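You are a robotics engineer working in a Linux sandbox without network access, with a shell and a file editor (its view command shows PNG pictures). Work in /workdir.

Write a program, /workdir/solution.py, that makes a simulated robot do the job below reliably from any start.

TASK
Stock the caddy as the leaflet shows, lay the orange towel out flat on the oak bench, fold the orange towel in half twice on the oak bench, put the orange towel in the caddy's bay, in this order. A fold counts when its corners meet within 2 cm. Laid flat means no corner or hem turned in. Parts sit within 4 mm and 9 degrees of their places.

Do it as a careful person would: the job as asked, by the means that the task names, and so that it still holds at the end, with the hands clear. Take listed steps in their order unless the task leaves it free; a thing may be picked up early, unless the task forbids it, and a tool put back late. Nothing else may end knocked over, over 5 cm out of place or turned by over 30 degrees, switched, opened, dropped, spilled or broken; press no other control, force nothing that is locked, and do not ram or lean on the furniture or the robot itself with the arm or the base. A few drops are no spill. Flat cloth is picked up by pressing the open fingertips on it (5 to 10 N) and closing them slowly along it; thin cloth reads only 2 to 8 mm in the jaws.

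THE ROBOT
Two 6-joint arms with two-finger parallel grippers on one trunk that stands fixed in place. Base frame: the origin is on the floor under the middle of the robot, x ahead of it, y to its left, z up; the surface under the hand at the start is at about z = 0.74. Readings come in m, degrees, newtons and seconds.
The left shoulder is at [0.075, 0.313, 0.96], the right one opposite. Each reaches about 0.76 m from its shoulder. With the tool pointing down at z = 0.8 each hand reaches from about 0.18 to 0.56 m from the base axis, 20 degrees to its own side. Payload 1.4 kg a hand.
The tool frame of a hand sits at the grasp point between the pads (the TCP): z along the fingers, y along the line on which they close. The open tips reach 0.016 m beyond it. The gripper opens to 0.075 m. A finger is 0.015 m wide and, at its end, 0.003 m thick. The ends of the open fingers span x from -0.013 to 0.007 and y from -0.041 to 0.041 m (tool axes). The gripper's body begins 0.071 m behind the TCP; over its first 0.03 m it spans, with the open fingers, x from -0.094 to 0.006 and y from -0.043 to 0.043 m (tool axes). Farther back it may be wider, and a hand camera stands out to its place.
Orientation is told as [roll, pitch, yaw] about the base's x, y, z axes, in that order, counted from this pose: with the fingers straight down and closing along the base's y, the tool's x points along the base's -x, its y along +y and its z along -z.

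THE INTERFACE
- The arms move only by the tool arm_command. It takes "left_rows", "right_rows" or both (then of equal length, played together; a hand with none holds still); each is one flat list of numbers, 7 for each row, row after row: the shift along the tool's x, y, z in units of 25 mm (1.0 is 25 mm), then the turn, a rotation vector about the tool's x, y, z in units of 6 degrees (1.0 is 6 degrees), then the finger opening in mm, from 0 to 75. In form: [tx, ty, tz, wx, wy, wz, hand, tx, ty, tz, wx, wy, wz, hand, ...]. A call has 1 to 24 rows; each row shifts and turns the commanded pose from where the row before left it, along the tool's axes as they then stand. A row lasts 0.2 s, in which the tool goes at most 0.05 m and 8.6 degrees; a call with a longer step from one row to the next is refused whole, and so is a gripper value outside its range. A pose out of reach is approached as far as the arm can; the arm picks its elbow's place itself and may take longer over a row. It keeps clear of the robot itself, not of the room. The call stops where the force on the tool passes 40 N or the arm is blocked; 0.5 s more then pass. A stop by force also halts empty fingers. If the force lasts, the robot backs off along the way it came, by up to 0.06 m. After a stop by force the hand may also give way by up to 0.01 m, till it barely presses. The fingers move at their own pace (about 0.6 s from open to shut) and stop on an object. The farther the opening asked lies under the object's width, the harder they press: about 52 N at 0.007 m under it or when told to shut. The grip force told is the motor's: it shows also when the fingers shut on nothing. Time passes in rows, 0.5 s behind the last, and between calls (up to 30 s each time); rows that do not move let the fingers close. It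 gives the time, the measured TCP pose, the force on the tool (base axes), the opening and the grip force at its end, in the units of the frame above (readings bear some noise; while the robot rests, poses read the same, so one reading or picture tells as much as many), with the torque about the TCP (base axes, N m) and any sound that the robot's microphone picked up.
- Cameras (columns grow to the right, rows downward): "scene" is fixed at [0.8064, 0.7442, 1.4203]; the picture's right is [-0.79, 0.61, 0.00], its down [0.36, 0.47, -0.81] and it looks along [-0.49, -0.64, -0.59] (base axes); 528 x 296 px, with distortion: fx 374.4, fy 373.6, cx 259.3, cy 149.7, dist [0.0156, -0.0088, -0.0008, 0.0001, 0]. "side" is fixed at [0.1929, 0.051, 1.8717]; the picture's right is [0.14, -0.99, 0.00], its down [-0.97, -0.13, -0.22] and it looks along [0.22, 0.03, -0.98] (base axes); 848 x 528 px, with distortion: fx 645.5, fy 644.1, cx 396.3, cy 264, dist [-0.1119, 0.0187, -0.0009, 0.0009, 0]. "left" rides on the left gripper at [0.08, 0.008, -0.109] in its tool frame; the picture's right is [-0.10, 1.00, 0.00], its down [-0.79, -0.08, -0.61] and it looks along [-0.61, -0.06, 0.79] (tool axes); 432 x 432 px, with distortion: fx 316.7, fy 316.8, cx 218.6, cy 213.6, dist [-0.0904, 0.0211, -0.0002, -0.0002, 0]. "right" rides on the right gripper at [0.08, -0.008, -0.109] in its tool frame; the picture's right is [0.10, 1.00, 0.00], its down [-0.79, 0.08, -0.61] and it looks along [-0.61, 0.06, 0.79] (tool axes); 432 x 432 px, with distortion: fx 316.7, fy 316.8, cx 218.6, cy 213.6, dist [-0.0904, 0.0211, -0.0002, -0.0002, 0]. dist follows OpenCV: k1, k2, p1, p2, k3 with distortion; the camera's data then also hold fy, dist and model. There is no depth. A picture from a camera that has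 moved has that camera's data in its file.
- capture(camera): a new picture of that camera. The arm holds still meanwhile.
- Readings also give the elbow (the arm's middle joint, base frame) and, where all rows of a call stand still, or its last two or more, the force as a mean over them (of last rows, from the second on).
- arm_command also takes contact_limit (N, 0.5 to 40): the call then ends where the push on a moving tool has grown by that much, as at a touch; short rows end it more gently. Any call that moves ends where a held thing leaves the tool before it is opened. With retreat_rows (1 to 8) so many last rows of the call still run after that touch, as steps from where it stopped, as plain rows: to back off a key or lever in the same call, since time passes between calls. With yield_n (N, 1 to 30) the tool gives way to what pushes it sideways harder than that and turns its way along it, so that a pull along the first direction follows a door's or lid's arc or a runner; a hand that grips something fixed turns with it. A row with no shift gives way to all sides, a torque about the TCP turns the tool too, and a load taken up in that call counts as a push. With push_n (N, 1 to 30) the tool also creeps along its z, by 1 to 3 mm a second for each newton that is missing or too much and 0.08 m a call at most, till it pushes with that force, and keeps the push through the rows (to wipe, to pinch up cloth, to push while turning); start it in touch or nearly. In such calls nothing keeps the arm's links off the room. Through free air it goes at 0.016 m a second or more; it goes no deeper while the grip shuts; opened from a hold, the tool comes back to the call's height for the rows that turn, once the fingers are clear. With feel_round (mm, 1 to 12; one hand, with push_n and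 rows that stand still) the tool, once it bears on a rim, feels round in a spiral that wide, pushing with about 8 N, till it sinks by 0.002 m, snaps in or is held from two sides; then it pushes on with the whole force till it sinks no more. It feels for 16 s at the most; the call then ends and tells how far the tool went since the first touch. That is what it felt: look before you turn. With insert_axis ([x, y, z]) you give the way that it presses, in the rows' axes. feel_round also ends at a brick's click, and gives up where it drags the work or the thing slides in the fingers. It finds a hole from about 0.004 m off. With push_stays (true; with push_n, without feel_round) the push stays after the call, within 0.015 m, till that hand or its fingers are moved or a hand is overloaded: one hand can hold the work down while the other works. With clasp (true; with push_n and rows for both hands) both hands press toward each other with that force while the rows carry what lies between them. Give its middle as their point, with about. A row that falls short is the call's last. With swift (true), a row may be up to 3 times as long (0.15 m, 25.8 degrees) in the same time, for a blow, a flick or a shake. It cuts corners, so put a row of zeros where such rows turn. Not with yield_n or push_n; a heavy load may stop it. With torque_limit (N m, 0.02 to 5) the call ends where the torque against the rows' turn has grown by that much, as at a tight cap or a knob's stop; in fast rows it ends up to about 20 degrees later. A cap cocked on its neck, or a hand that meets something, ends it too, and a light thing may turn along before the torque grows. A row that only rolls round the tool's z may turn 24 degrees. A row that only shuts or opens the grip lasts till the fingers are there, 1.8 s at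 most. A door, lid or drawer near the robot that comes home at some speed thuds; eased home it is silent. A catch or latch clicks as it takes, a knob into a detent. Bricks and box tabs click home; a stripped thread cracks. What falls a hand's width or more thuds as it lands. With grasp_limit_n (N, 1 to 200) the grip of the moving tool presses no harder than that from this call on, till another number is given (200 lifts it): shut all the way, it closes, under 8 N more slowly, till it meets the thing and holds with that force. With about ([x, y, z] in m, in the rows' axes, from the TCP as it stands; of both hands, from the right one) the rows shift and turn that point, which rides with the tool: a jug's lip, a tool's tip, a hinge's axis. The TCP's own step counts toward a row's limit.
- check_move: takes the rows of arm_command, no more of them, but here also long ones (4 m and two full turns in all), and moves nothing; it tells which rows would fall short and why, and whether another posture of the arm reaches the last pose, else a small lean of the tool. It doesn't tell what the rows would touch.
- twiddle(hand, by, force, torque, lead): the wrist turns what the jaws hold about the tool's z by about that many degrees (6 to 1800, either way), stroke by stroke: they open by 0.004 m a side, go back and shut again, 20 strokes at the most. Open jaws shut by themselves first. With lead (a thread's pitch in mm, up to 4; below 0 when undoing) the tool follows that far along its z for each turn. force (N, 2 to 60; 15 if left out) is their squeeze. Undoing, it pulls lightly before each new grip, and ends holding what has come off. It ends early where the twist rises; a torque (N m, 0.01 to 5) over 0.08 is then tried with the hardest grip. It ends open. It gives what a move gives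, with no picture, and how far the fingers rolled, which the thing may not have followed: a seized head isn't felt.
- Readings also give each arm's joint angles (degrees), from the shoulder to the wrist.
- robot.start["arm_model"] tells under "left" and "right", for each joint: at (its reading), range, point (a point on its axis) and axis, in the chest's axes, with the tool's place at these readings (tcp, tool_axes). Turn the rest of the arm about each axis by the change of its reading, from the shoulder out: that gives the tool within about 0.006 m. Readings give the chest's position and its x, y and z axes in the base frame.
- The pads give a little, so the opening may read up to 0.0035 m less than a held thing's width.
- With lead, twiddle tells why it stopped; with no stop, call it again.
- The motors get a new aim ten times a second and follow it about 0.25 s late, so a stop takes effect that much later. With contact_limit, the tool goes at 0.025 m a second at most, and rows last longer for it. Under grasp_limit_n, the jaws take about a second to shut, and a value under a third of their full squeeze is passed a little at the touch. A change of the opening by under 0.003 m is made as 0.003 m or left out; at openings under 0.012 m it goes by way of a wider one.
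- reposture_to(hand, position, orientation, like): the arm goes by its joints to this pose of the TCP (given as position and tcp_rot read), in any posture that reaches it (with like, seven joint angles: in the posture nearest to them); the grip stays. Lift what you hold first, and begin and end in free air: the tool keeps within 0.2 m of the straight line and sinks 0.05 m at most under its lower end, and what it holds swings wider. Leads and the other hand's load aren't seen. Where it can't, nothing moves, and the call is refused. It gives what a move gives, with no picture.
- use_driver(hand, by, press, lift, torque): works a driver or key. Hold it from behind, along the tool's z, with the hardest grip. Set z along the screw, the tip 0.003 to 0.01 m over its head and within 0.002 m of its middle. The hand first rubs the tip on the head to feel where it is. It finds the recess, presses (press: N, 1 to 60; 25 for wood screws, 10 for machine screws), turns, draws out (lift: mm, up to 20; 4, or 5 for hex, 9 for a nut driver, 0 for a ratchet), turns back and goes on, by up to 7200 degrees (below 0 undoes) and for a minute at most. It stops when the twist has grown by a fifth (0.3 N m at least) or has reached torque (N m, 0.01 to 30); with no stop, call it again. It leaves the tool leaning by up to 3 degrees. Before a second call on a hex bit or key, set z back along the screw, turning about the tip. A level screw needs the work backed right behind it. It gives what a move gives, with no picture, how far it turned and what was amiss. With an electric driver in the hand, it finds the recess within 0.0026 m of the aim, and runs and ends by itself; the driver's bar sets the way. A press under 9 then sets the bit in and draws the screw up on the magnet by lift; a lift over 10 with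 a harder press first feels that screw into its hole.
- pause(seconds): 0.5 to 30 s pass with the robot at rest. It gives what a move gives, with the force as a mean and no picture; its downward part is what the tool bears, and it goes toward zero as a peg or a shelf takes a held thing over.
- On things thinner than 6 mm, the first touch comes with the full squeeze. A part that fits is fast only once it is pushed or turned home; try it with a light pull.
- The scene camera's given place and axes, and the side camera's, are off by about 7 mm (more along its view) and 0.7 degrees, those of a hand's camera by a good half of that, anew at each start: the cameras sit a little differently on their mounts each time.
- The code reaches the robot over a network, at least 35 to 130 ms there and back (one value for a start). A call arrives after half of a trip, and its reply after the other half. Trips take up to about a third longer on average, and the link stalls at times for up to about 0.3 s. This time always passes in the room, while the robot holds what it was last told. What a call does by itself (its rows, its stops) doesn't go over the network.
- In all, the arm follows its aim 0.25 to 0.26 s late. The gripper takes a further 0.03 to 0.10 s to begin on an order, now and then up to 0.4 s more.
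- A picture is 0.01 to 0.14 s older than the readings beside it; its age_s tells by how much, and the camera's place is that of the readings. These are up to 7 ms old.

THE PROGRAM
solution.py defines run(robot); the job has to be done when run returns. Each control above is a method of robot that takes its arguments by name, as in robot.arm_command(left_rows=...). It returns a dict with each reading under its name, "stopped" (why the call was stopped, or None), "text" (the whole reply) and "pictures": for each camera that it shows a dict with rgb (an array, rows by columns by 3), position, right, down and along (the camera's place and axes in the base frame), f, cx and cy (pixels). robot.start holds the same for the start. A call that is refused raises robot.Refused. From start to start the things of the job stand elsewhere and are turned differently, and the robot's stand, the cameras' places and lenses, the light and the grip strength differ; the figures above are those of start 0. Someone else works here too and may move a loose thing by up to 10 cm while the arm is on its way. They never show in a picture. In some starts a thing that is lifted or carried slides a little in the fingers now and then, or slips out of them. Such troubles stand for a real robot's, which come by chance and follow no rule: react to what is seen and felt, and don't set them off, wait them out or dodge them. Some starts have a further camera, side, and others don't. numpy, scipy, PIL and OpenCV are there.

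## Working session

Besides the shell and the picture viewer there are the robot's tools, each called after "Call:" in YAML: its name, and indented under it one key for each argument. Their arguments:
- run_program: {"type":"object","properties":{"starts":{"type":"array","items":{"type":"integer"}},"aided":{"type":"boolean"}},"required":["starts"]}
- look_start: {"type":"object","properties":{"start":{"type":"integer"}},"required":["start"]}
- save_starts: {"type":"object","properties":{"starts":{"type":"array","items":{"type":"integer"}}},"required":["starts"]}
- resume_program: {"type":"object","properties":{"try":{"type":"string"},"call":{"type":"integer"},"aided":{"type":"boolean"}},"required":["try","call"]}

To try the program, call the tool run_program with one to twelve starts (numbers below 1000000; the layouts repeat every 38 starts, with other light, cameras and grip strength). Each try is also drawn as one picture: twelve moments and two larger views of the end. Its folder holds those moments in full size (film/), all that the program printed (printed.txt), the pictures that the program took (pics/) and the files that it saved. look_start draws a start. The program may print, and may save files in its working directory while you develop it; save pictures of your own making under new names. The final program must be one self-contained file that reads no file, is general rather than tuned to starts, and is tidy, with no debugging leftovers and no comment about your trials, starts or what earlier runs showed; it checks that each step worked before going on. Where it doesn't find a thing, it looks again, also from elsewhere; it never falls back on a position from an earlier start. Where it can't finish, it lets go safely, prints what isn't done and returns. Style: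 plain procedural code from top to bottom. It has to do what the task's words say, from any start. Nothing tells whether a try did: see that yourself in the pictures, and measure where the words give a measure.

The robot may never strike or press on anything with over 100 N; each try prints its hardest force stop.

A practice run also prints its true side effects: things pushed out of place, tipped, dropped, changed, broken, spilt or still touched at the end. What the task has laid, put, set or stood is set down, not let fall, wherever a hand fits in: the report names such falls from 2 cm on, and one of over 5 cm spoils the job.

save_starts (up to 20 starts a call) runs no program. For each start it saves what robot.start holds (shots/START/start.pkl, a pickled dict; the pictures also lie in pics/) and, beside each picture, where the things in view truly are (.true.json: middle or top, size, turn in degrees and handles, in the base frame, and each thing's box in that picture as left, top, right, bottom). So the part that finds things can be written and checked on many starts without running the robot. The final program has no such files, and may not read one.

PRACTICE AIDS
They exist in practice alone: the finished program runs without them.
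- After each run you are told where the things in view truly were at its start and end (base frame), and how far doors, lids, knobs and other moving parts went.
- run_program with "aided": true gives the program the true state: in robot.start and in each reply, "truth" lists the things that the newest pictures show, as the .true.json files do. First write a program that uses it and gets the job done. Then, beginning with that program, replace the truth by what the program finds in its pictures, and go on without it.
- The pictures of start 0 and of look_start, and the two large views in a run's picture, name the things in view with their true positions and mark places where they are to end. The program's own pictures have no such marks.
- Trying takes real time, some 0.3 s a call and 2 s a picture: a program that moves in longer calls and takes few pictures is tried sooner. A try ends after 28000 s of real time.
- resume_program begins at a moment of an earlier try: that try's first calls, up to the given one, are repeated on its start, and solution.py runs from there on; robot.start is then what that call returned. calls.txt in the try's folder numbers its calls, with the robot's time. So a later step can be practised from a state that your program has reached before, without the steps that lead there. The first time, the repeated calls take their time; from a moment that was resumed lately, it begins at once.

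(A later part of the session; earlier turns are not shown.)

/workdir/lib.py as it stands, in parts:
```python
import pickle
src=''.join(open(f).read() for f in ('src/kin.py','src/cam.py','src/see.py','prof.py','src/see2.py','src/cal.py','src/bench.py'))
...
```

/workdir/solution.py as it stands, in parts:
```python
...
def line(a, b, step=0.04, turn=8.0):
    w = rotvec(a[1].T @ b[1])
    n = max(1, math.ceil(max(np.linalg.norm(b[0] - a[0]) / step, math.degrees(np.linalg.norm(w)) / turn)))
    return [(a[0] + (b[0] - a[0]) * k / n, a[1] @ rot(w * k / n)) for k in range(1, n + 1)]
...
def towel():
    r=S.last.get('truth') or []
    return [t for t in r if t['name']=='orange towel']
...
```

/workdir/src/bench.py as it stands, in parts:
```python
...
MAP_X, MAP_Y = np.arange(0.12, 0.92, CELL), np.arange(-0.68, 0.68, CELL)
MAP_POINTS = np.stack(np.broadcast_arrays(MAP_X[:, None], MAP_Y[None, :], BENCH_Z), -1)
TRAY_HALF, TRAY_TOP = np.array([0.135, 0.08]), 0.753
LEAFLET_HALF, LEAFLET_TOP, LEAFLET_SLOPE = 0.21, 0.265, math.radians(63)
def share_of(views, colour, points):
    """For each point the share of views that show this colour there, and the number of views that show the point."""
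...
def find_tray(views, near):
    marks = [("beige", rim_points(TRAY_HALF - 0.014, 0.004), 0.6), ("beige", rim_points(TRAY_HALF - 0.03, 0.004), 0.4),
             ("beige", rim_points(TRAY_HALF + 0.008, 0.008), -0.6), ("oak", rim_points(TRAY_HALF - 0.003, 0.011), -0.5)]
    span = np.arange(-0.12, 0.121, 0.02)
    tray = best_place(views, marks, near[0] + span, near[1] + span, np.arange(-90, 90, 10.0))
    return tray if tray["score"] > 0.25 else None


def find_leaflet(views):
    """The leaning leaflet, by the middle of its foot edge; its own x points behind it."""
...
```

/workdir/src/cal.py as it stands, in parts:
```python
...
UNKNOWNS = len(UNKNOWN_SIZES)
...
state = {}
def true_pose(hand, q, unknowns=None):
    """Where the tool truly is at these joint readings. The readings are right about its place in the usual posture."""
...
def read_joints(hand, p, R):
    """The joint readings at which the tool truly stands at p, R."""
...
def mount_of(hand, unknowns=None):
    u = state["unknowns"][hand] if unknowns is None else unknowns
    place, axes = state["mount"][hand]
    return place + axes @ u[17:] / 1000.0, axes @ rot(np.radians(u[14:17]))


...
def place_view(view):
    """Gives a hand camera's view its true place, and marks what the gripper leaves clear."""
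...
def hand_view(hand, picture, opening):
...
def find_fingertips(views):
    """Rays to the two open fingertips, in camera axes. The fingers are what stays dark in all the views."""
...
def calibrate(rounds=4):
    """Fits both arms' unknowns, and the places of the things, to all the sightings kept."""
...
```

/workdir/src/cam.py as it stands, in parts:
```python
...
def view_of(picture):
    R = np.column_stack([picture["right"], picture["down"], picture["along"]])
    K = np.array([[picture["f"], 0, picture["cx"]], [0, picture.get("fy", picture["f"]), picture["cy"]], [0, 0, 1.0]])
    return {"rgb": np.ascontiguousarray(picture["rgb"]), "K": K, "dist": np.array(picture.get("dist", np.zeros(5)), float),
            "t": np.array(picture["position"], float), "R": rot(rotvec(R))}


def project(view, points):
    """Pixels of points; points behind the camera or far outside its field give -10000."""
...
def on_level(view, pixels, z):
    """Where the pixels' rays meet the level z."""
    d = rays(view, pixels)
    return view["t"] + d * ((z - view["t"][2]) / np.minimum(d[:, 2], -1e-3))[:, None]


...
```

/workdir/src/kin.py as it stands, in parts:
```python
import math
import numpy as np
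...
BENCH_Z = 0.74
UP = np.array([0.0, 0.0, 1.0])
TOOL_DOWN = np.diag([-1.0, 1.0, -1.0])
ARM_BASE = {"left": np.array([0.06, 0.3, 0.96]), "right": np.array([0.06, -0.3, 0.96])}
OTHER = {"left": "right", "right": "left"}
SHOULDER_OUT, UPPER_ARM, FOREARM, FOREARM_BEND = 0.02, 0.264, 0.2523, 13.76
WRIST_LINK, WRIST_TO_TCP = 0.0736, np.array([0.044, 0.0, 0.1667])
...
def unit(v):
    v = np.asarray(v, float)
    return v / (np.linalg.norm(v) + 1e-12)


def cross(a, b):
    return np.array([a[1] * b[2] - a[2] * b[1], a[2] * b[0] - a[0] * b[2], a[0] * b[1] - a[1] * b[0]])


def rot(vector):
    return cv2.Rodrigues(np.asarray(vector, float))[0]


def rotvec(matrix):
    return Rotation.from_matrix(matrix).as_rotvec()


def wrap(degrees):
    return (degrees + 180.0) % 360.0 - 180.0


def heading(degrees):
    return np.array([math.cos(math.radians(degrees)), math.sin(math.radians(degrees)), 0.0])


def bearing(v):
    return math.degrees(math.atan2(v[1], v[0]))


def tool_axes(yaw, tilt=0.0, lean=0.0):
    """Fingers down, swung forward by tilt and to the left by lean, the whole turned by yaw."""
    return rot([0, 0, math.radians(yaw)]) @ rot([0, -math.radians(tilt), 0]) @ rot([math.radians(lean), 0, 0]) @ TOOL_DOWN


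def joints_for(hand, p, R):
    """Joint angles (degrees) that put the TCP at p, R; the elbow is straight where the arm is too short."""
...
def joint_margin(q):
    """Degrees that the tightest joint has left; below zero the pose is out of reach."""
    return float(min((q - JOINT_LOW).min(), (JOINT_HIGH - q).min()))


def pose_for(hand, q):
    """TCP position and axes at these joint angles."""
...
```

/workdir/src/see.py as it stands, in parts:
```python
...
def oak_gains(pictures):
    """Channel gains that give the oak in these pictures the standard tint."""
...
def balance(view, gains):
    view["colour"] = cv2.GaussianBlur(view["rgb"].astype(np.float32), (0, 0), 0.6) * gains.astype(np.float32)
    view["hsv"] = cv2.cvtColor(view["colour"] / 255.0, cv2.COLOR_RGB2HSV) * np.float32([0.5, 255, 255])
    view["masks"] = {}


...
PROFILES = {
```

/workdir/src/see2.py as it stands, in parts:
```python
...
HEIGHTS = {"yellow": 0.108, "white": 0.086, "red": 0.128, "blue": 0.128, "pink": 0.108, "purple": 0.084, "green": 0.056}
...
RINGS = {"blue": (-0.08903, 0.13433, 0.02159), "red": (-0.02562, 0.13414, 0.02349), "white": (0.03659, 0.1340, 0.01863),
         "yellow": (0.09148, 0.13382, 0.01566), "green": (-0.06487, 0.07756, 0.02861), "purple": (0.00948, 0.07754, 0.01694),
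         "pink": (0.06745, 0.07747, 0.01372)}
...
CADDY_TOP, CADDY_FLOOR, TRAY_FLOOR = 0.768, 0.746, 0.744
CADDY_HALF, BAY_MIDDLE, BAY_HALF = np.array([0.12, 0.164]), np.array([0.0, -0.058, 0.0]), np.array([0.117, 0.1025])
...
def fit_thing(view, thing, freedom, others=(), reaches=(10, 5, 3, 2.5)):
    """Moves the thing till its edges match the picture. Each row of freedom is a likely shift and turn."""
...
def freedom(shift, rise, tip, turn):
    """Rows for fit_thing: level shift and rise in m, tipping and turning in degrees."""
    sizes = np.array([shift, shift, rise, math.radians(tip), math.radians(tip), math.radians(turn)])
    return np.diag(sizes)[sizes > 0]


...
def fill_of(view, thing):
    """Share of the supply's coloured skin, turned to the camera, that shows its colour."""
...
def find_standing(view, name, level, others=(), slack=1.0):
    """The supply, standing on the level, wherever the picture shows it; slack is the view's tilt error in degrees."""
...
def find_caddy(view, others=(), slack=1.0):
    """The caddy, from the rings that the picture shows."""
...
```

View /workdir/v/a.png

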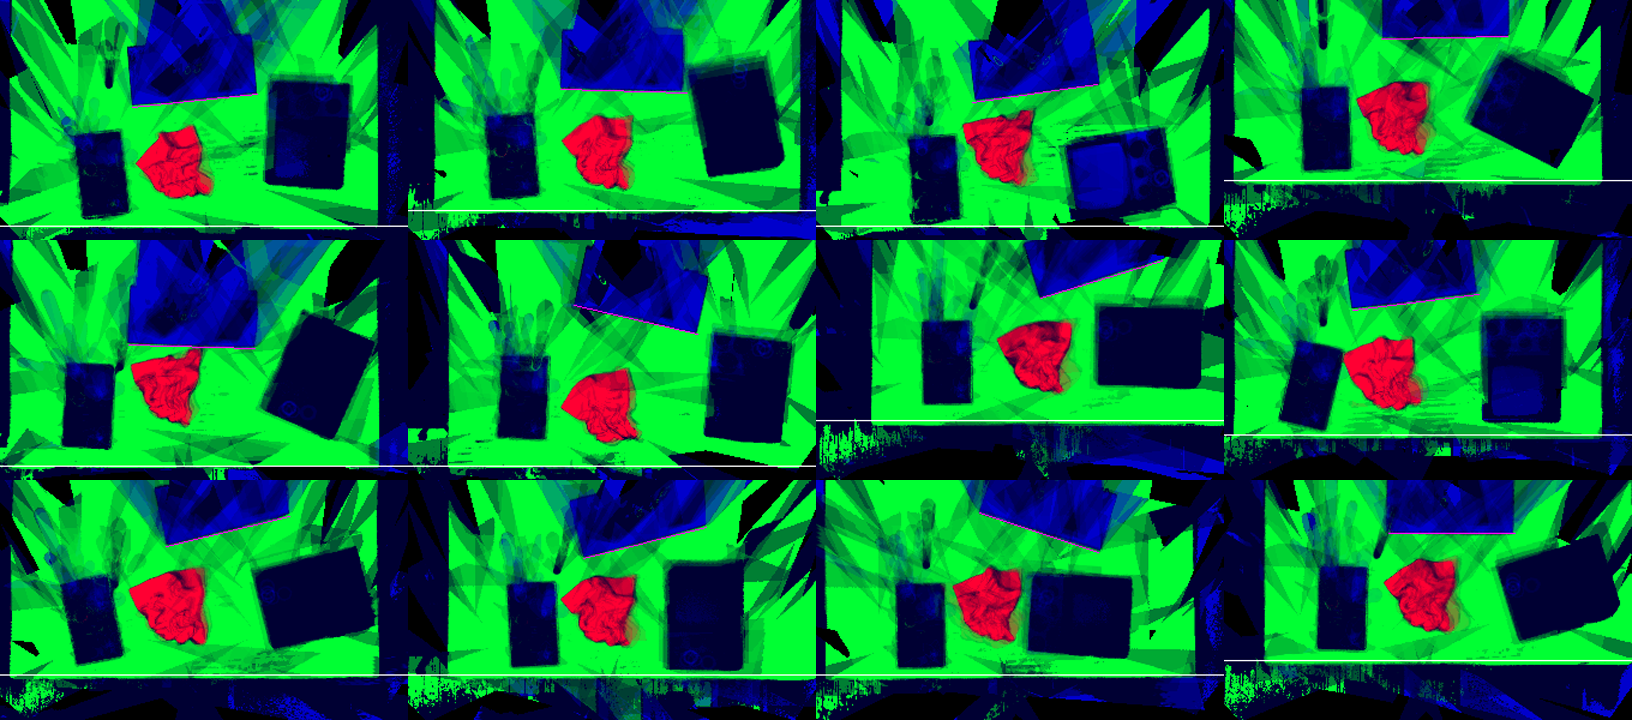

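```bash
cd /workdir && cat >> src/bench.py <<'E'


def find_front_edge(views):
    """The x at which the bench begins."""
    oak, seen = share_of(views, "oak", MAP_POINTS[:, np.abs(MAP_Y) < 0.35])
    rows = np.where(seen > 0, (oak > 0.3) - 0.45, 0.0).mean(1)
    rows[(seen > 0).mean(1) < 0.15] = -0.01
    gains = [rows[k:k + 6].sum() - rows[max(0, k - 6):k].sum() for k in range(len(MAP_X) // 3)]
    return float(MAP_X[np.argmax(gains)])
E
cat > src/move.py <<'E'


# ---------------------------------------------------------------- moving
# Rows are steps from the commanded pose, which is kept in state["aim"]. Friction holds each joint back by its
# lag, so the aim leads by that much along the way the joint last turned.

LAG = np.array([0.3, 0.8, 0.55, 0.4, 0.35, 0.35])
BACKLASH = np.array([0.1, 0, 0, 0, 0, 0])


def read_pose(hand):
    reply = state["reply"]
    return np.array(reply[hand + "_position"]), Rotation.from_euler("xyz", reply[hand + "_tcp_rot"], degrees=True).as_matrix() @ TOOL_DOWN


def joints_now(hand):
    return joints_for(hand, *read_pose(hand)) - BACKLASH * state["way"][hand]


def tool_now(hand):
    return true_pose(hand, joints_now(hand))


def width_now(hand):
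    return state["reply"][hand + "_grip_width"]


def play(rows, **options):
    """Plays rows, a list for each hand; tells why they were stopped, if they were."""
    for first in range(0, len(next(iter(rows.values()))), 24):
        flat = {hand + "_rows": [float(x) for row in part[first:first + 24] for x in row] for hand, part in rows.items()}
        state["reply"] = state["robot"].arm_command(**flat, **options)
        if state["reply"]["stopped"]:
            for hand in rows:
                state["aim"][hand] = read_pose(hand)
            return state["reply"]["stopped"]
    return None


def command(paths, touching=False, **options):
    """Leads each hand through its list of joint readings; the lists are equally long."""
    aims, runs = {}, {}
    for hand, path in paths.items():
        last, way, runs[hand] = joints_now(hand), state["way"][hand], np.zeros(6)
        aims[hand] = [state["aim"][hand]]
        for q in path:
            moving = np.abs(q - last) > 0.06
            turned = np.where(moving, np.sign(q - last), way)
            runs[hand] = np.where(turned == way, runs[hand], 0) + np.abs(q - last) * moving
            way, last = turned, np.where(moving, q, last)
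            aims[hand].append(pose_for(hand, q + LAG * way))
        state["way"][hand], state["aim"][hand] = way, aims[hand][-1]
    rows = {hand: [] for hand in paths}
    for k in range(len(path)):
        steps = {hand: (a[k + 1][0] - a[k][0], rotvec(a[k][1].T @ a[k + 1][1])) for hand, a in aims.items()}
        count = max(int(max(np.linalg.norm(shift) / 0.048, np.linalg.norm(turn) / 0.145)) + 1 for shift, turn in steps.values())
        for hand, (shift, turn) in steps.items():
            for part in range(count):
                axes = aims[hand][k][1] @ rot(turn * part / count)
                rows[hand].append([*(shift @ axes / count / 0.025), *(np.degrees(turn) / count / 6), state["grip"][hand]])
    for hand in paths:
        rows[hand].append([0] * 6 + [state["grip"][hand]])
    stopped = play(rows, **options)
    for hand, path in paths.items():
        if not stopped and not touching:
            q, aimed = joints_now(hand), joints_for(hand, *state["aim"][hand])
            missed = np.linalg.norm(pose_for(hand, q)[0] - pose_for(hand, path[-1])[0]) > 0.02
            state["aim"][hand] = pose_for(hand, np.where((runs[hand] > 0.4) | missed, q + LAG * state["way"][hand], aimed))
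        log('move', hand[0], len(rows[hand]), 't' * touching, np.round(tool_now(hand)[0], 4), np.round((tool_now(hand)[0] - true_pose(hand, path[-1])[0]) * 1000, 1), round(width_now(hand) * 1000, 1), stopped or '', extra())  #dev
    return stopped


def set_grip(hands, opening, **options):
    for hand in hands:
        state["grip"][hand] = opening * 1000.0
    return play({hand: [[0] * 6 + [opening * 1000.0]] for hand in hands}, **options)


def poses_between(a, b, count):
    turn = rotvec(a[1].T @ b[1])
    return [(a[0] + (b[0] - a[0]) * k / count, a[1] @ rot(turn * k / count)) for k in range(1, count + 1)]


def steps_between(a, b, step):
    return int(max(np.linalg.norm(b[0] - a[0]) / step, np.linalg.norm(rotvec(a[1].T @ b[1])) / 0.12)) + 1


def straight(hand, a, b, step):
    return [read_joints(hand, *pose) for pose in poses_between(a, b, steps_between(a, b, step))]


def by_joints(hand, a, b, step):
    count = int(max(np.abs(b - a).max() / 6.5, np.linalg.norm(pose_for(hand, a)[0] - pose_for(hand, b)[0]) / step)) + 1
    return [a + (b - a) * k / count for k in range(1, count + 1)]


def slide(hand, goal, step=0.02, **options):
    """Moves the tool in a straight line."""
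    return command({hand: straight(hand, tool_now(hand), goal, step)}, **options)


def settle(hand, goal, within):
    """Corrects the tool's place till it is within so much of the goal."""
    for _ in range(3):
        if np.linalg.norm((tool_now(hand)[0] - goal[0]) * [1, 1, 0.5]) < within or slide(hand, goal):
            break


def look(hand):
    picture = state["robot"].capture(camera=hand)
    view = hand_view(hand, picture["pictures"][hand], width_now(hand))
    view["joints"] = view["joints"] - BACKLASH * state["way"][hand]
    place_view(view)
    keep(view, picture)  #dev
    return view


# ---------------------------------------------------------------- keeping clear

ENVELOPES = {"yellow": [(0.078, 0.012), (0.108, 0.0165)], "white": [(0.086, 0.016)], "red": [(0.074, 0.025), (0.086, 0.017), (0.128, 0.005)],
             "blue": [(0.09, 0.018), (0.128, 0.0105)], "pink": [(0.108, 0.011)], "purple": [(0.055, 0.0135), (0.084, 0.0085)], "green": [(0.056, 0.026)]}
WALL_Y = -0.6


@functools.lru_cache(None)
def gripper_balls(millimetres):
    """The gripper as balls in tool axes, rows of place and radius: first the two blades, then the rest."""
    half, blades = millimetres / 2000.0, []
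    for back in np.linspace(0, 0.058, 7):
        low, high = max(-0.09, -0.009 - 1.45 * back), 0.007 - 0.09 * back
        for s in np.linspace(-1, 1, 2 + int((high - low) / 0.016)):
            thick = 0.003 + back * (0.12 + 0.26 * (1 - s * s))
            blades += [[(low + high + s * (high - low)) / 2, side * y, 0.016 - back, 0.0] for side in (-1, 1) for y in (half, half + thick)]
    outer = max(0.046, half + 0.024)
    rest = [[x, y, z, 0.004] for x in (-0.09, -0.067, -0.044, -0.021, 0.002) for y in np.linspace(-outer, outer, 9) for z in (-0.066, -0.097)]
    rest += [[x, y, -0.048, 0.004] for x in (-0.07, -0.044, -0.018) for y in (-outer, -half - 0.014, half + 0.014, outer)]
    rest += [[-0.044, 0, z, 0.042] for z in (-0.125, -0.16, -0.19)] + [[x, 0, -0.128, 0.009] for x in (0.0, 0.015, 0.03, 0.045, 0.06)]
    return np.array(blades), np.array(rest + [[0.088, 0, -0.118, 0.03]])


def supply_balls(thing):
    angle = np.linspace(0, 2 * math.pi, 8, endpoint=False)
    heights = np.linspace(0, HEIGHTS[thing["name"]], 6)
    radii = [next(r for top, r in ENVELOPES[thing["name"]] if top >= h - 1e-6) for h in heights]
    own = np.array([[r * math.cos(a), r * math.sin(a), h] for h, r in zip(heights, radii) for a in angle])
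    return np.column_stack([thing["at"] + own @ thing["axes"].T, np.zeros(len(own))])


def outside(a, b):
    """Distance from a body, given the distances beyond two of its faces that meet squarely."""
    return np.hypot(np.maximum(a, 0), np.maximum(b, 0)) + np.minimum(np.maximum(a, b), 0)


def gap_to_supply(thing, points):
    own = (points - thing["at"]) @ thing["axes"]
    out = np.hypot(own[:, 0], own[:, 1])
    return np.min([outside(out - r, np.maximum(own[:, 2] - top, -own[:, 2])) for top, r in ENVELOPES[thing["name"]]], axis=0)


def gap_to_box(thing, half, top, points):
    own = np.abs((points - thing["at"]) @ thing["axes"])
    return outside(outside(own[:, 0] - half[0], own[:, 1] - half[1]), points[:, 2] - top)


def gaps(points, without=()):
    """Distance of each point from all that stands about, but for what is named in without."""
    found = [points[:, 1] - WALL_Y, outside(points[:, 0] - 0.14, points[:, 2] - 0.93)]
    if "bench" not in without:
        found.append(points[:, 2] - BENCH_Z)
    for name, thing in state["things"].items():
        if name in without:
            continue
        if name in PROFILES:
            found.append(gap_to_supply(thing, points))
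        elif name == "leaflet":
            x, y, z = ((points - thing["at"]) @ thing["axes"]).T
            face = np.max([z * math.cos(LEAFLET_SLOPE) - x * math.sin(LEAFLET_SLOPE), z - LEAFLET_TOP, x - 0.22], axis=0)
            found.append(outside(face, np.abs(y) - LEAFLET_HALF) - 0.006)
        else:
            half, top = {"caddy": (CADDY_HALF, CADDY_TOP), "tray": (TRAY_HALF, TRAY_TOP)}.get(name) or (thing["half"], thing["top"])
            found.append(gap_to_box(thing, half, top, points))
    return np.min(found, axis=0)


def clearance(hand, pose, opening, held=None, without=(), q=None):
    """The least distance of the hand, its forearm and what it holds from anything else."""
    p, R = pose
    balls = np.vstack(gripper_balls(round(opening * 1000)) + ((supply_balls(held),) if held else ()))
    q = joints_for(hand, p, R) if q is None else q
    out = heading(q[0])
    upper, link = (math.sin(a) * out + math.cos(a) * UP for a in np.radians([q[1], q[1] + q[2] + q[3]]))
    elbow, wrist = ARM_BASE[hand] + SHOULDER_OUT * out + UPPER_ARM * upper, p - R @ WRIST_TO_TCP - WRIST_LINK * link
    points = np.vstack([p + balls[:, :3] @ R.T, wrist + np.linspace(0, 0.8, 5)[:, None] * (elbow - wrist)])
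    camera = points[len(balls) - (len(supply_balls(held)) if held else 0) - 1]
    own_arm = np.linalg.norm((camera - ARM_BASE[hand])[:2]) - 0.085
    return min(float((gaps(points, without) - np.append(balls[:, 3], [0.045] * 5)).min()), own_arm)


def within_reach(hand, pose):
    return joint_margin(read_joints(hand, *pose))


def raised(hand, pose, z):
    """The pose at height z or above, drawn toward the arm as far as its reach needs."""
    p = np.array([pose[0][0], pose[0][1], max(z, pose[0][2])])
    for _ in range(12):
        if z <= pose[0][2] or within_reach(hand, (p, pose[1])) > 0:
            break
        p = p + 0.015 * unit((ARM_BASE[hand] - p) * [1, 1, 0])
    return p, pose[1]


def travel(hand, goal, without=()):
    """Takes the hand to the goal by the lowest way that keeps clear of everything."""
    start, held = tool_now(hand), state["held"][hand]
    opening, step = max(width_now(hand), state["grip"][hand] / 1000.0), 0.028 if held else 0.04
    ends = [(pose[0], clearance(hand, pose, opening, held, without)) for pose in (start, goal)]
    best = None
    for lift in np.arange(0, 0.25, 0.03):
        z = min(start[0][2], goal[0][2]) + lift
        up, over = raised(hand, start, z), raised(hand, goal, z)
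        first, second = read_joints(hand, *up), read_joints(hand, *over)
        path = straight(hand, start, up, 0.02) + [first] if z > start[0][2] + 0.005 else []
        path += by_joints(hand, first, second, step)
        path += [second] + straight(hand, over, goal, 0.02) if z > goal[0][2] + 0.005 else [read_joints(hand, *goal)]
        spare = 1.0
        for q in by_halves(path):
            pose = true_pose(hand, q)
            need = min([0.025] + [gap + 0.25 * np.linalg.norm(pose[0] - p) for p, gap in ends]) - 0.003
            spare = min(spare, clearance(hand, pose, opening, held, without, q) - need, (joint_margin(q) + 5) / 500)
        if best is None or spare > best[0]:
            best = spare, path
        if spare >= 0:
            break
    log('travel', hand[0], round(lift, 2), round(best[0], 3), np.round([e[1] for e in ends], 3))  #dev
    return command({hand: best[1]})


def by_halves(path):
    return path + [(a + b) / 2 for a, b in zip(path, path[1:])]


def park(hand):
    side = np.sign(ARM_BASE[hand][1])
    if side * tool_now(hand)[0][1] < 0.36 or tool_now(hand)[0][2] < 0.93:
        travel(hand, (np.array([0.29, side * 0.39, 0.97]), tool_axes(side * 15, 0)))


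def lookout(hand, target, turn, tilt, distance):
    """A clear pose from which the hand's camera sees the target, near the wanted turn from the arm's way, tilt and distance."""
    place, _ = mount_of(hand)
    yaw, best = bearing(target - ARM_BASE[hand]), None
    options = [(abs(more) + 0.7 * abs(lean) + 200 * farther + 40 * (1 - part), more, lean, farther, part) for more in (0, 10, 20, 30, 40)
               for lean in (0, -12, 12) for farther in (0, 0.04, 0.09, 0.15) for part in (1.0, 0.5)]
    for _, more, lean, farther, part in sorted(options):
        R = tool_axes(yaw + part * turn, tilt + more, lean)
        pose = target - R @ (place + (distance + farther) * unit([-0.38, -0.04 * np.sign(place[1]), 0.92])), R
        if within_reach(hand, pose) > 2 and clearance(hand, pose, state["grip"][hand] / 1000.0, state["held"][hand]) > state["berth"]:
            best = pose
            break
    return best


def look_at(hand, target, turn=0, tilt=0, distance=0.28):
    pose = lookout(hand, np.asarray(target, float), turn, tilt, distance)
    if pose is None:
        return None
    travel(hand, pose)
    return look(hand)
E
cat > src/survey.py <<'E'


# ---------------------------------------------------------------- finding things

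STEPS = [("yellow", "white", "red", "blue"), ("pink", "purple", "green")]
SUPPLIES = STEPS[0] + STEPS[1]
# Places (x, y to the hand's own side, z, yaw to that side, tilt) from which the two hands look over the bench.
OUTLOOKS = [(0.27, 0.34, 0.98, 5, 0), (0.43, 0.33, 0.98, 0, 10), (0.42, 0.16, 0.97, -15, 10), (0.27, 0.17, 0.99, -25, -5)]
MORE_OUTLOOKS = [(0.25, 0.42, 0.98, 30, 0), (0.4, 0.44, 0.98, 15, 15), (0.33, 0.25, 0.98, -60, -10), (0.33, 0.3, 0.98, 60, -10)]


def hole_of(name, caddy=None):
    caddy = caddy or state["things"]["caddy"]
    return caddy["at"] + caddy["axes"] @ [RINGS[name][0], RINGS[name][1], 0]


def level_at(point):
    """The height of what a thing stands on there."""
    for name, half, level in (("tray", TRAY_HALF, TRAY_FLOOR), ("caddy", CADDY_HALF, CADDY_FLOOR)):
        thing = state["things"].get(name)
        if thing and (np.abs((point - thing["at"]) @ thing["axes"])[:2] < half).all():
            return level
    return BENCH_Z if "tray" in state["things"] else TRAY_FLOOR


def is_ring(view, thing):
    """Whether what looks like this supply is only its ring on the caddy."""
    if "caddy" not in state["things"]:
        return False
    spots = on_level(view, project(view, thing["at"] + UP * np.array([[0.02], [0.04], [0.06]])), CADDY_TOP)
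    return np.linalg.norm(spots - hole_of(thing["name"]), axis=1).min() < 0.035


def spot(view, name, slack=0.3, anywhere=True):
    """The caddy or a standing supply as this view shows it: where it was known to be, else anywhere."""
    others = [thing for thing in state["things"].values() if thing["name"] in PROFILES]
    known, seen = state["things"].get(name), None
    if known and name == "caddy":
        seen = fit_thing(view, known, freedom(0.01, 0.003 * slack, slack, 3), others, (9, 6, 3, 2.5, 2))
        seen = seen if seen and seen["match"] > 0.55 and len(seen["edges"][0]) >= 40 else None
    elif known:
        seen = fit_thing(view, known, freedom(0.01, 0.002 * slack, slack, 0), others)
        seen = seen if seen and seen["match"] > 0.55 and seen["whole"] > 0.2 and fill_of(view, seen) > 0.4 else None
    if seen or not anywhere:
        return seen
    if name == "caddy":
        return find_caddy(view, others, slack)
    seen = find_standing(view, name, level_at(known["at"]) if known else TRAY_FLOOR, others, slack)
    if seen and abs(level_at(seen["at"]) - seen["at"][2]) > 0.0015 and slack < 1:
        seen = find_standing(view, name, level_at(seen["at"]), others, slack)
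    return seen if seen and not is_ring(view, seen) and abs(seen["at"][1]) < 0.6 else None


def upright(seen):
    """The thing as it must truly stand: level, on what is under it."""
    name = seen["name"]
    return {"name": name, "at": np.array([*seen["at"][:2], CADDY_TOP if name == "caddy" else level_at(seen["at"])]),
            "axes": rot(UP * math.radians(bearing(seen["axes"][:, 0]))) if name == "caddy" else np.eye(3)}


def record(view, seen, within=0.005):
    """Keeps a sighting for the calibration. A thing seen away from its known place has been moved."""
    known = state["things"].get(seen["name"])
    if known is None or np.linalg.norm((known["at"] - seen["at"])[:2]) > within or abs(wrap(bearing(known["axes"][:, 0]) - bearing(seen["axes"][:, 0]))) > 300 * within:
        known = state["things"][seen["name"]] = upright(seen)
    state["sightings"].append({"view": {key: view[key] for key in ("hand", "joints", "K")} if "light" not in view else view["light"], "thing": known, "edges": seen["edges"]})
    view["light"] = state["sightings"][-1]["view"]


def look_over(outlooks):
    """Both hands look from these places, together."""
    pictures = []
    for x, y, z, yaw, tilt in outlooks:
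        goals = {hand: read_joints(hand, np.array([x, side * y, z]), tool_axes(side * yaw, tilt)) for hand, side in (("left", 1), ("right", -1))}
        count = max(len(by_joints(hand, joints_now(hand), goal, 0.04)) for hand, goal in goals.items())
        command({hand: list(np.linspace(joints_now(hand), goal, count + 1)[1:]) for hand, goal in goals.items()})
        pictures += [look(hand) for hand in goals]
    return pictures


def first_sightings(views):
    """Finds each thing where most of the views agree that it is, before the arms are calibrated."""
    state["sightings"] = []
    for name in ("caddy",) + SUPPLIES:
        state["things"].pop(name, None)
        found = [(view, seen) for view in views for seen in [spot(view, name, state["slack"])] if seen]
        groups = [[(view, seen) for view, seen in found if np.linalg.norm((seen["at"] - middle["at"])[:2]) < 0.015 * state["slack"]] for _, middle in found]
        for view, seen in max(groups, key=lambda group: sum(seen["whole"] for _, seen in group), default=[]):
            record(view, seen, 1.0)
    calibrate()
    for view in views:
        place_view(view)


def survey():
    """Looks the bench over, finds everything and calibrates the arms. Gives the names of what it could not find."""
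    views = look_over(OUTLOOKS)
    for hand in OTHER:
        state["gains"][hand] = oak_gains([view["rgb"] for view in views if view["hand"] == hand])
    for view in views:
        balance(view, state["gains"][view["hand"]])
    for outlook in [None] + MORE_OUTLOOKS:
        views += look_over([outlook]) if outlook else []
        for hand in OTHER:
            tips = find_fingertips([view for view in views if view["hand"] == hand])
            if tips is not None:
                state["tips"][hand] = tips
        calibrate()
        for view in views:
            place_view(view)
        first_sightings(views)
        if len(state["tips"]) == 2 and "caddy" in state["things"] and sum(name in state["things"] for name in SUPPLIES) >= 5:
            break
    else:
        return [name for name in ("caddy",) + SUPPLIES if name not in state["things"]] or ["fingertips"]
    note_fixtures(views)
    state["slack"], state["berth"] = 1.5, 0.045
    park("right")
    middle = np.median([state["things"][name]["at"] for name in SUPPLIES if name in state["things"]], axis=0) + 0.04 * UP
    views += [look_at("left", middle, *way) for way in ((-70, 0, 0.33), (0, 0, 0.3), (70, 0, 0.33), (0, 30, 0.36))]
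    park("left")
    rings = np.mean([hole_of(name) for name in SUPPLIES], axis=0)
    views += [look_at("right", rings, *way) for way in ((-65, 0, 0.25), (0, 35, 0.27), (65, 0, 0.25), (0, 0, 0.24))]
    park("right")
    views = [view for view in views if view]
    for hand in OTHER:
        tips = find_fingertips([view for view in views if view["hand"] == hand])
        state["tips"][hand] = state["tips"][hand] if tips is None else tips
    first_sightings(views)
    note_fixtures(views)
    state["sightings"] = []
    for name in SUPPLIES:
        if name in state["things"]:
            state["things"][name] = upright(state["things"][name])
    for view in views:
        for name in ("caddy",) + SUPPLIES:
            seen = spot(view, name, 0.5, False)
            if seen:
                record(view, seen, 0.015)
    calibrate()
    for view in views:
        place_view(view)
    note_fixtures(views)
    state["berth"] = 0.025
    return []


def note_fixtures(views):
    """Finds the leaflet, the tray, the bench's front edge and the heap of the towel."""
    supplies = [state["things"][name]["at"] for name in SUPPLIES if name in state["things"]]
    for name, thing in (("leaflet", find_leaflet(views)), ("tray", find_tray(views, np.median(supplies, axis=0)))):
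        if thing:
            state["things"][name] = dict(thing, name=name)
    state["front"] = find_front_edge(views)
    note_heap(views)


def towel_mask(views):
    orange = ndimage.binary_opening(share_of(views, "orange", MAP_POINTS + 0.003 * UP)[0] > 0.4, iterations=2)
    labels, count = ndimage.label(ndimage.binary_closing(orange, iterations=2))
    return ndimage.binary_fill_holes(labels == 1 + np.argmax(np.bincount(labels.ravel())[1:])) if count else None


def note_heap(views):
    mask = towel_mask(views)
    if mask is not None:
        (x, y), size, turn = cv2.minAreaRect((MAP_POINTS[mask][:, :2] * 1000).astype(np.float32))
        state["things"]["towel"] = {"name": "towel", "at": np.array([x / 1000, y / 1000, BENCH_Z]), "axes": rot(UP * math.radians(turn)),
                                    "half": np.array(size) / 2000, "top": BENCH_Z + 0.055}


def begin(robot):
    state.clear()
    state.update(robot=robot, reply=robot.start, things={}, sightings=[], tips={}, mount={}, slack=4.0, berth=0.06,
                 unknowns={hand: np.zeros(UNKNOWNS) for hand in OTHER}, gains={hand: np.ones(3) for hand in OTHER},
                 way={hand: np.zeros(6) for hand in OTHER}, grip={hand: 75.0 for hand in OTHER}, held={hand: None for hand in OTHER})
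    state["aim"] = {hand: read_pose(hand) for hand in OTHER}
    for hand, (p, R) in state["aim"].items():
        camera = view_of(robot.start["pictures"][hand])
        state["mount"][hand] = (camera["t"] - p) @ R, R.T @ camera["R"]
E
cat > src/stock.py <<'E'


# ---------------------------------------------------------------- stocking the caddy

# Heights above its foot at which each supply may be gripped, the best first.
GRIP_HEIGHTS = {"yellow": (0.058, 0.066), "white": (0.066, 0.076, 0.084), "red": (0.056, 0.064), "blue": (0.072, 0.082),
                "pink": (0.048, 0.056), "purple": (0.044, 0.054), "green": (0.044, 0.052, 0.058)}
GRIP_WIDTHS = {"yellow": 0.024, "white": 0.032, "red": 0.05, "blue": 0.036, "pink": 0.021, "purple": 0.027, "green": 0.052}
TILTS = (-20, -10, 0, 10, 20, 30, 40, 50, 58)


def standing(name, foot):
    return {"name": name, "at": np.array(foot, float), "axes": np.eye(3)}


def in_tool(thing, pose):
    return dict(thing, at=(thing["at"] - pose[0]) @ pose[1], axes=pose[1].T @ thing["axes"])


def in_room(held, pose):
    return dict(held, at=pose[0] + pose[1] @ held["at"], axes=pose[1] @ held["axes"])


def open_for(name, spare):
    return min(0.075, 2 * max(r for _, r in ENVELOPES[name]) + spare)


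def best_approach(hand, name, foot, tilt, height, spare):
    """The best way for the hand to come to, or leave, the supply standing at foot: merit, pose, and the way back."""
    best, opening = (-1e9, None, None), open_for(name, spare)
    for turn in sorted(range(-105, 106, 15), key=abs):
        yaw = bearing(foot - ARM_BASE[hand]) + turn
        pose = foot + UP * height, tool_axes(yaw, tilt)
        reach = within_reach(hand, pose)
        if reach < 0 or 12 + 4 - 0.03 * abs(turn) < best[0]:
            continue
        gap = clearance(hand, pose, opening, None, (name,))
        for back in (unit(UP - pose[1][:, 2]), UP, -pose[1][:, 2]):
            if 1000 * min(gap, 0.012) + 4 - 0.03 * abs(turn) <= best[0]:
                break
            way_gap = min(clearance(hand, (pose[0] + d * back, pose[1]), opening, None, (name,)) for d in (0.025, 0.05, 0.08))
            way_reach = min(reach, within_reach(hand, (pose[0] + 0.08 * back, pose[1])), within_reach(hand, (pose[0] + 0.035 * UP, pose[1])))
            merit = 1000 * min(gap, way_gap, 0.012) + 0.5 * min(way_reach, 8) - 0.03 * abs(turn)
            if way_reach >= 0 and merit > best[0]:
                best = merit, pose, back
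    return best


def plan_grip(hand, name, source, target):
    """The tilt and height of grip that suit both ends of a carry: merit, and the approaches at both ends."""
    best = -1e9, None, None
    for tilt in TILTS:
        for rank, height in enumerate(GRIP_HEIGHTS[name]):
            body = gripper_balls(round(1000 * GRIP_WIDTHS[name]))[1]
            own_gap = (gap_to_supply(standing(name, np.zeros(3)), UP * height + body[:, :3] @ tool_axes(0, tilt).T) - body[:, 3]).min()
            cost = 1.0 * rank + 0.04 * abs(tilt - 15) + 500 * max(0.0, 0.008 - own_gap)
            if own_gap < 0.002 or 16 - cost < best[0]:
                continue
            there = best_approach(hand, name, target, tilt, height, 0.012)
            here = best_approach(hand, name, source, tilt, height, 0.02) if there[0] - cost > best[0] else there
            if min(here[0], there[0]) - cost > best[0]:
                best = min(here[0], there[0]) - cost, here[1:], there[1:]
                log_plan = (tilt, height, round(here[0], 1), round(there[0], 1), round(own_gap, 4))  #dev
    log('plan', hand, name, round(best[0], 1), log_plan if best[1] else None)  #dev
    return best


def handover_spots(name):
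    """Free places on the bench that both hands reach, the best first."""
    points = MAP_POINTS[::5, ::5].reshape(-1, 3)
    room = np.minimum(gaps(points + 0.005 * UP, ("bench", name)), 2 * (points[:, 0] - state["front"]))
    left, right = (np.linalg.norm((points - ARM_BASE[hand])[:, :2], axis=1) for hand in OTHER)
    merit = np.minimum(room, 0.09) - 0.6 * np.maximum(left - 0.45, 0) - 0.6 * np.maximum(right - 0.42, 0) - np.maximum(0.3 - right, 0) - np.maximum(0.3 - points[:, 0], 0)
    spots = []
    for k in np.argsort(-np.where(room > 0.035, merit, -9))[:200]:
        if room[k] > 0.035 and all(np.linalg.norm(points[k] - other) > 0.07 for other in spots):
            spots.append(points[k])
    return spots[:5]


def see_held(hand, view):
    """Measures how the supply sits in the fingers; False if it isn't seen there."""
    held, (p, R) = state["held"][hand], view["tool"]
    expected, best = in_room(held, view["tool"]), None
    pivot = cross(R[:, 1], expected["at"] - p)
    for slip, swing in ((0.001, 0.7), (0.012, 12.0)):
        ways = np.array([[*(slip * R[:, 0]), 0, 0, 0], [*(slip * R[:, 2]), 0, 0, 0], [*(0.001 * R[:, 1]), 0, 0, 0],
                         [*(math.radians(swing) * pivot), *(math.radians(swing) * R[:, 1])], [0, 0, 0, *(0.012 * unit(cross(R[:, 1], expected["axes"][:, 2])))]])
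        seen = fit_thing(view, expected, ways, (), (4, 3, 2.5) if slip < 0.005 else (24, 14, 8, 5, 3, 2.5))
        if seen and (best is None or seen["whole"] > 1.25 * best["whole"]):
            best = seen
    log('held', hand, held["name"], None if best is None else (round(best["match"], 2), round(best["whole"], 2), np.round((best["at"] - expected["at"]) @ R * 1000, 1), np.round(np.degrees(rotvec(best["axes"] @ expected["axes"].T)) @ R, 1)), truth_of(best) if best else '')  #dev
    if best is None or best["match"] < 0.3:
        return False
    state["held"][hand] = in_tool({key: best[key] for key in ("name", "at", "axes")}, view["tool"])
    return True


def holding(hand):
    return state["held"][hand] is not None and width_now(hand) > 0.4 * GRIP_WIDTHS[state["held"][hand]["name"]]


def pick(hand, name, approach):
    """Takes the supply up; False if it wasn't where it had been, or wasn't caught."""
    (p, R), back = approach
    known = state["things"][name]
    offset = p - known["at"]
    state["grip"][hand] = 1000 * open_for(name, 0.02)
    travel(hand, (p + 0.08 * back, R))
    view = look(hand)
    seen = spot(view, name)
    log('pick', name, truth_of(seen) if seen else None)  #dev
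    if not seen:
        del state["things"][name]
        return False
    moved = np.linalg.norm((seen["at"] - known["at"])[:2]) > 0.012
    record(view, seen)
    if moved:
        return False
    goal = seen["at"] + offset, R
    slide(hand, goal, 0.016)
    settle(hand, goal, 0.002)
    pose = tool_now(hand)
    set_grip([hand], 0.0)
    held = in_tool(standing(name, seen["at"]), pose)
    held["at"][1] = 0.0
    state["held"][hand] = held
    log('gripped', name, width_now(hand))  #dev
    if holding(hand):
        del state["things"][name]
        slide(hand, (tool_now(hand)[0] + 0.03 * UP, R), 0.01)
        if holding(hand):
            see_held(hand, look(hand))
            return True
    state["held"][hand] = None
    set_grip([hand], open_for(name, 0.02))
    slide(hand, (goal[0] + 0.08 * back, R))
    return False


def carrying_pose(hand, foot, R):
    """The pose near the axes R at which the held supply stands upright with its foot there."""
    held = state["held"][hand]
    axis = R @ held["axes"][:, 2]
    R = rot(unit(cross(axis, UP)) * math.acos(min(1.0, axis[2]))) @ R
    return foot - R @ held["at"], R


def foot_now(hand):
    return in_room(state["held"][hand], tool_now(hand))["at"]


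def let_go(hand, back):
    """Opens the fingers round the supply and draws the hand back."""
    thing = in_room(state["held"][hand], tool_now(hand))
    set_grip([hand], min(0.075, width_now(hand) + 0.006))
    set_grip([hand], open_for(thing["name"], 0.012))
    state["held"][hand] = None
    state["things"][thing["name"]] = upright(thing)
    p, R = tool_now(hand)
    command({hand: straight(hand, (p, R), (p + 0.02 * back, R), 0.007) + straight(hand, (p + 0.02 * back, R), (p + 0.08 * back, R), 0.02)})


def set_down(hand, foot, approach):
    """Stands the held supply on the bench."""
    (_, R), back = approach
    name = state["held"][hand]["name"]
    travel(hand, carrying_pose(hand, foot + 0.025 * UP, R))
    if not holding(hand):
        return False
    see_held(hand, look(hand))
    slide(hand, carrying_pose(hand, foot + 0.004 * UP, R), 0.008)
    for depth in (0.003, 0.007, 0.012):
        slide(hand, carrying_pose(hand, foot - depth * UP, R), 0.003, touching=True)
        if not holding(hand):
            return False
        if foot_now(hand)[2] > foot[2] - depth + 0.002:
            break
    log('down', name, np.round((foot_now(hand) - foot) * 1000, 1))  #dev
    let_go(hand, back)
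    view = look(hand)
    seen = spot(view, name)
    log('stood', name, truth_of(seen) if seen else None)  #dev
    if seen:
        record(view, seen, 0.0)
    return bool(seen)


def insert(hand, approach):
    """Stands the held supply in its ring."""
    (_, R), back = approach
    name = state["held"][hand]["name"]
    travel(hand, carrying_pose(hand, hole_of(name) + 0.014 * UP, R))
    for attempt in range(4):
        if not holding(hand):
            return False
        view = look(hand)
        see_held(hand, view)
        state["things"][name] = in_room(state["held"][hand], view["tool"])
        caddy = spot(view, "caddy")
        del state["things"][name]
        log('hover', name, truth_of(caddy) if caddy else None)  #dev
        hole = hole_of(name, caddy)
        goal = carrying_pose(hand, hole + 0.004 * UP, R)
        slide(hand, goal, 0.005)
        settle(hand, goal, 0.0007)
        look(hand)  #dev
        log('rim', name, np.round((foot_now(hand) - hole) * 1000, 1), truth_of(in_room(state["held"][hand], tool_now(hand))), true_miss(name))  #dev
        slide(hand, carrying_pose(hand, hole - 0.012 * UP, R), 0.004, touching=True)
        log('in', name, np.round((foot_now(hand) - hole) * 1000, 1))  #dev
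        if foot_now(hand)[2] < hole[2] - 0.005:
            break
        slide(hand, carrying_pose(hand, hole + 0.01 * UP, R), 0.008)
    else:
        return False
    for depth in (0.026, 0.034):
        slide(hand, carrying_pose(hand, hole - depth * UP, R), 0.005, touching=True)
        if foot_now(hand)[2] < hole[2] - 0.019:
            break
    log('floor', name, np.round((foot_now(hand) - hole) * 1000, 1))  #dev
    let_go(hand, back)
    state["things"][name] = dict(standing(name, [*hole_of(name)[:2], CADDY_FLOOR]), **{"sunk to": CADDY_TOP})
    look(hand)  #dev
    log('left in', name, true_miss(name))  #dev
    return True


def stock(name):
    for attempt in range(3):
        if name not in state["things"]:
            return False
        park("right")
        for spot_ in handover_spots(name):
            merit, here, there = plan_grip("left", name, state["things"][name]["at"], spot_)
            if merit > 4 and plan_grip("right", name, spot_, hole_of(name) - 0.022 * UP)[0] > 2:
                break
        else:
            return False
        if pick("left", name, here) and set_down("left", spot_, there):
            break
    park("left")
    merit, here, there = plan_grip("right", name, state["things"][name]["at"], hole_of(name) - 0.022 * UP)
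    return pick("right", name, here) and insert("right", there)
E
cat > src/dev.py <<'E'


import pickle, time, traceback
LOG = []
NM = dict(blue='blue screen spray', red='red air blower', white='white swab tube', yellow='yellow key brush', green='green gel tub', purple='purple lube bottle', pink='pink keycap puller', caddy='grey cleaning caddy', towel='orange towel', tray='beige supplies tray')
TRUTH = {}
np.set_printoptions(suppress=True, legacy='1.25')
def log(*a):
    with open('log.txt', 'a') as f: print('%d' % state.get('reply', {}).get('time', 0), '#%d' % len(LOG), *a, file=f)
def extra():
    return ' | '.join(l[:150] for l in state['reply']['text'].split('\n') if not l.startswith(('left_', 'right_', 'time', 'chest', 'left joint', 'right joint', 'stopped')) and l.strip() and 'truth' not in l[:20])
def keep(view, reply):
    for t in reply.get('truth') or []: TRUTH[t['name']] = t
    LOG.append(dict({k: view[k] for k in ('K', 'dist', 't', 'R', 'hand', 'joints', 'opening', 'tool')}, png=cv2.imencode('.png', view['rgb'])[1], truth=reply.get('truth'),
                    held=state['held'][view['hand']], things={n: {k: v for k, v in t.items()} for n, t in state['things'].items()}, unknowns=dict(state['unknowns'])))
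def truth_of(t):
    T = TRUTH.get(NM[t['name']])
    o = 'm%.2f n%d ' % (t['match'], len(t['edges'][0])) if 'match' in t else ''
    if not T: return o + str(np.round(t['at'], 3))
    c = t['at'] + (t['axes'][:, 2] * HEIGHTS[t['name']] / 2 if t['name'] in HEIGHTS else -0.014 * UP)
    return o + 'err' + str(np.round((c - T['centre']) * 1000, 1)) + ' tilt %s' % T.get('tilt')
def true_miss(name):
    T, C = TRUTH.get(NM[name]), TRUTH.get(NM['caddy'])
    if not T or not C: return ''
    h = np.array(C['centre']) + rot(UP * np.radians(C['yaw'])) @ [RINGS[name][0], RINGS[name][1], 0.014 + HEIGHTS[name] / 2]
    return 'miss' + str(np.round((T['centre'] - h) * 1000, 1)) + ' tilt %s' % T.get('tilt')
def save():
    pickle.dump(dict(log=LOG, state={k: v for k, v in state.items() if k not in ('robot', 'reply')}), open('log.pkl', 'wb'))
job = run
def run(robot):
    try:
        job(robot)
    except Exception:
        log(traceback.format_exc()); print('CRASH')
    save()
E
cat > exp.py <<'E'


def run(robot):
    begin(robot)
    log('survey', survey(), {n: truth_of(t) for n, t in state['things'].items() if n in PROFILES or n == 'caddy'}, state['front'], np.round(state['unknowns']['left'], 1), np.round(state['unknowns']['right'], 1))
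    for name in SUPPLIES:
        log('STOCK', name, stock(name))
        if state['held']['left'] or state['held']['right']: break
E
sed -i 's/^import math$/import functools\nimport math/; /^from scipy.optimize import least_squares$/d' src/kin.py; sed -i 's/^import pickle$/import pickle\nfrom scipy.optimize import least_squares/' lib.py
cat > mk.sh <<'E'
cat src/kin.py src/cam.py src/see.py prof.py src/see2.py src/cal.py src/bench.py src/move.py src/survey.py src/stock.py $(ls src/towel.py 2>/dev/null) ${1:-exp.py} src/dev.py > solution.py; python -m py_compile solution.py
E
sh mk.sh
```

```text
(no output)
```

Call:
run_program:
  starts: [0]
  aided: true

```text
start 0: the program ran to its end; ended at 491 s after 315 calls; force stops 0; side effects: none; picture: runs/010_start0/film.png
truly, at the start (base frame, m): grey cleaning caddy middle [0.407, -0.29, 0.754], turned -10.0 degrees; blue screen spray middle [0.515, 0.417, 0.808], turned -93.0 degrees; red air blower middle [0.44, 0.419, 0.808], turned -93.0 degrees; white swab tube middle [0.446, 0.347, 0.787], turned -93.0 degrees; yellow key brush middle [0.605, 0.29, 0.794], turned 172.0 degrees; green gel tub middle [0.345, 0.425, 0.772], turned -93.0 degrees; purple lube bottle middle [0.318, 0.354, 0.786], turned -93.0 degrees; pink keycap puller middle [0.381, 0.351, 0.798], turned -93.0 degrees; orange towel middle [0.464, 0.112, 0.758], its own corners [[0.428, 0.151, 0.743], [0.353, 0.051, 0.75], [0.599, 0.05, 0.743], [0.55, 0.24, 0.744]], 38% lying open; oak bench top [0.607, 0.03, 0.74], turned -90.0 degrees; caddy's bay top [0.396, -0.347, 0.746], turned -10.0 degrees; beige supplies tray middle [0.418, 0.387, 0.746], turned -93.0 degrees
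truly, at the end (base frame, m): grey cleaning caddy middle [0.407, -0.29, 0.754], turned -10.0 degrees; blue screen spray middle [0.345, -0.143, 0.81], turned 163.0 degrees; red air blower middle [0.326, -0.281, 0.769], turned 158.0 degrees; white swab tube middle [0.468, -0.167, 0.789], turned 162.0 degrees; yellow key brush middle [0.521, -0.177, 0.8], turned 87.0 degrees; green gel tub middle [0.356, -0.204, 0.774], turned 53.0 degrees; purple lube bottle middle [0.429, -0.217, 0.788], turned 122.0 degrees; pink keycap puller middle [0.365, -0.06, 0.75], turned 64.0 degrees; orange towel middle [0.464, 0.112, 0.758], its own corners [[0.428, 0.151, 0.743], [0.353, 0.051, 0.75], [0.599, 0.05, 0.743], [0.55, 0.24, 0.744]], 38% lying open; oak bench top [0.607, 0.03, 0.74], turned -90.0 degrees; caddy's bay top [0.396, -0.347, 0.746], turned -10.0 degrees; beige supplies tray middle [0.418, 0.387, 0.746], turned -93.0 degrees
```

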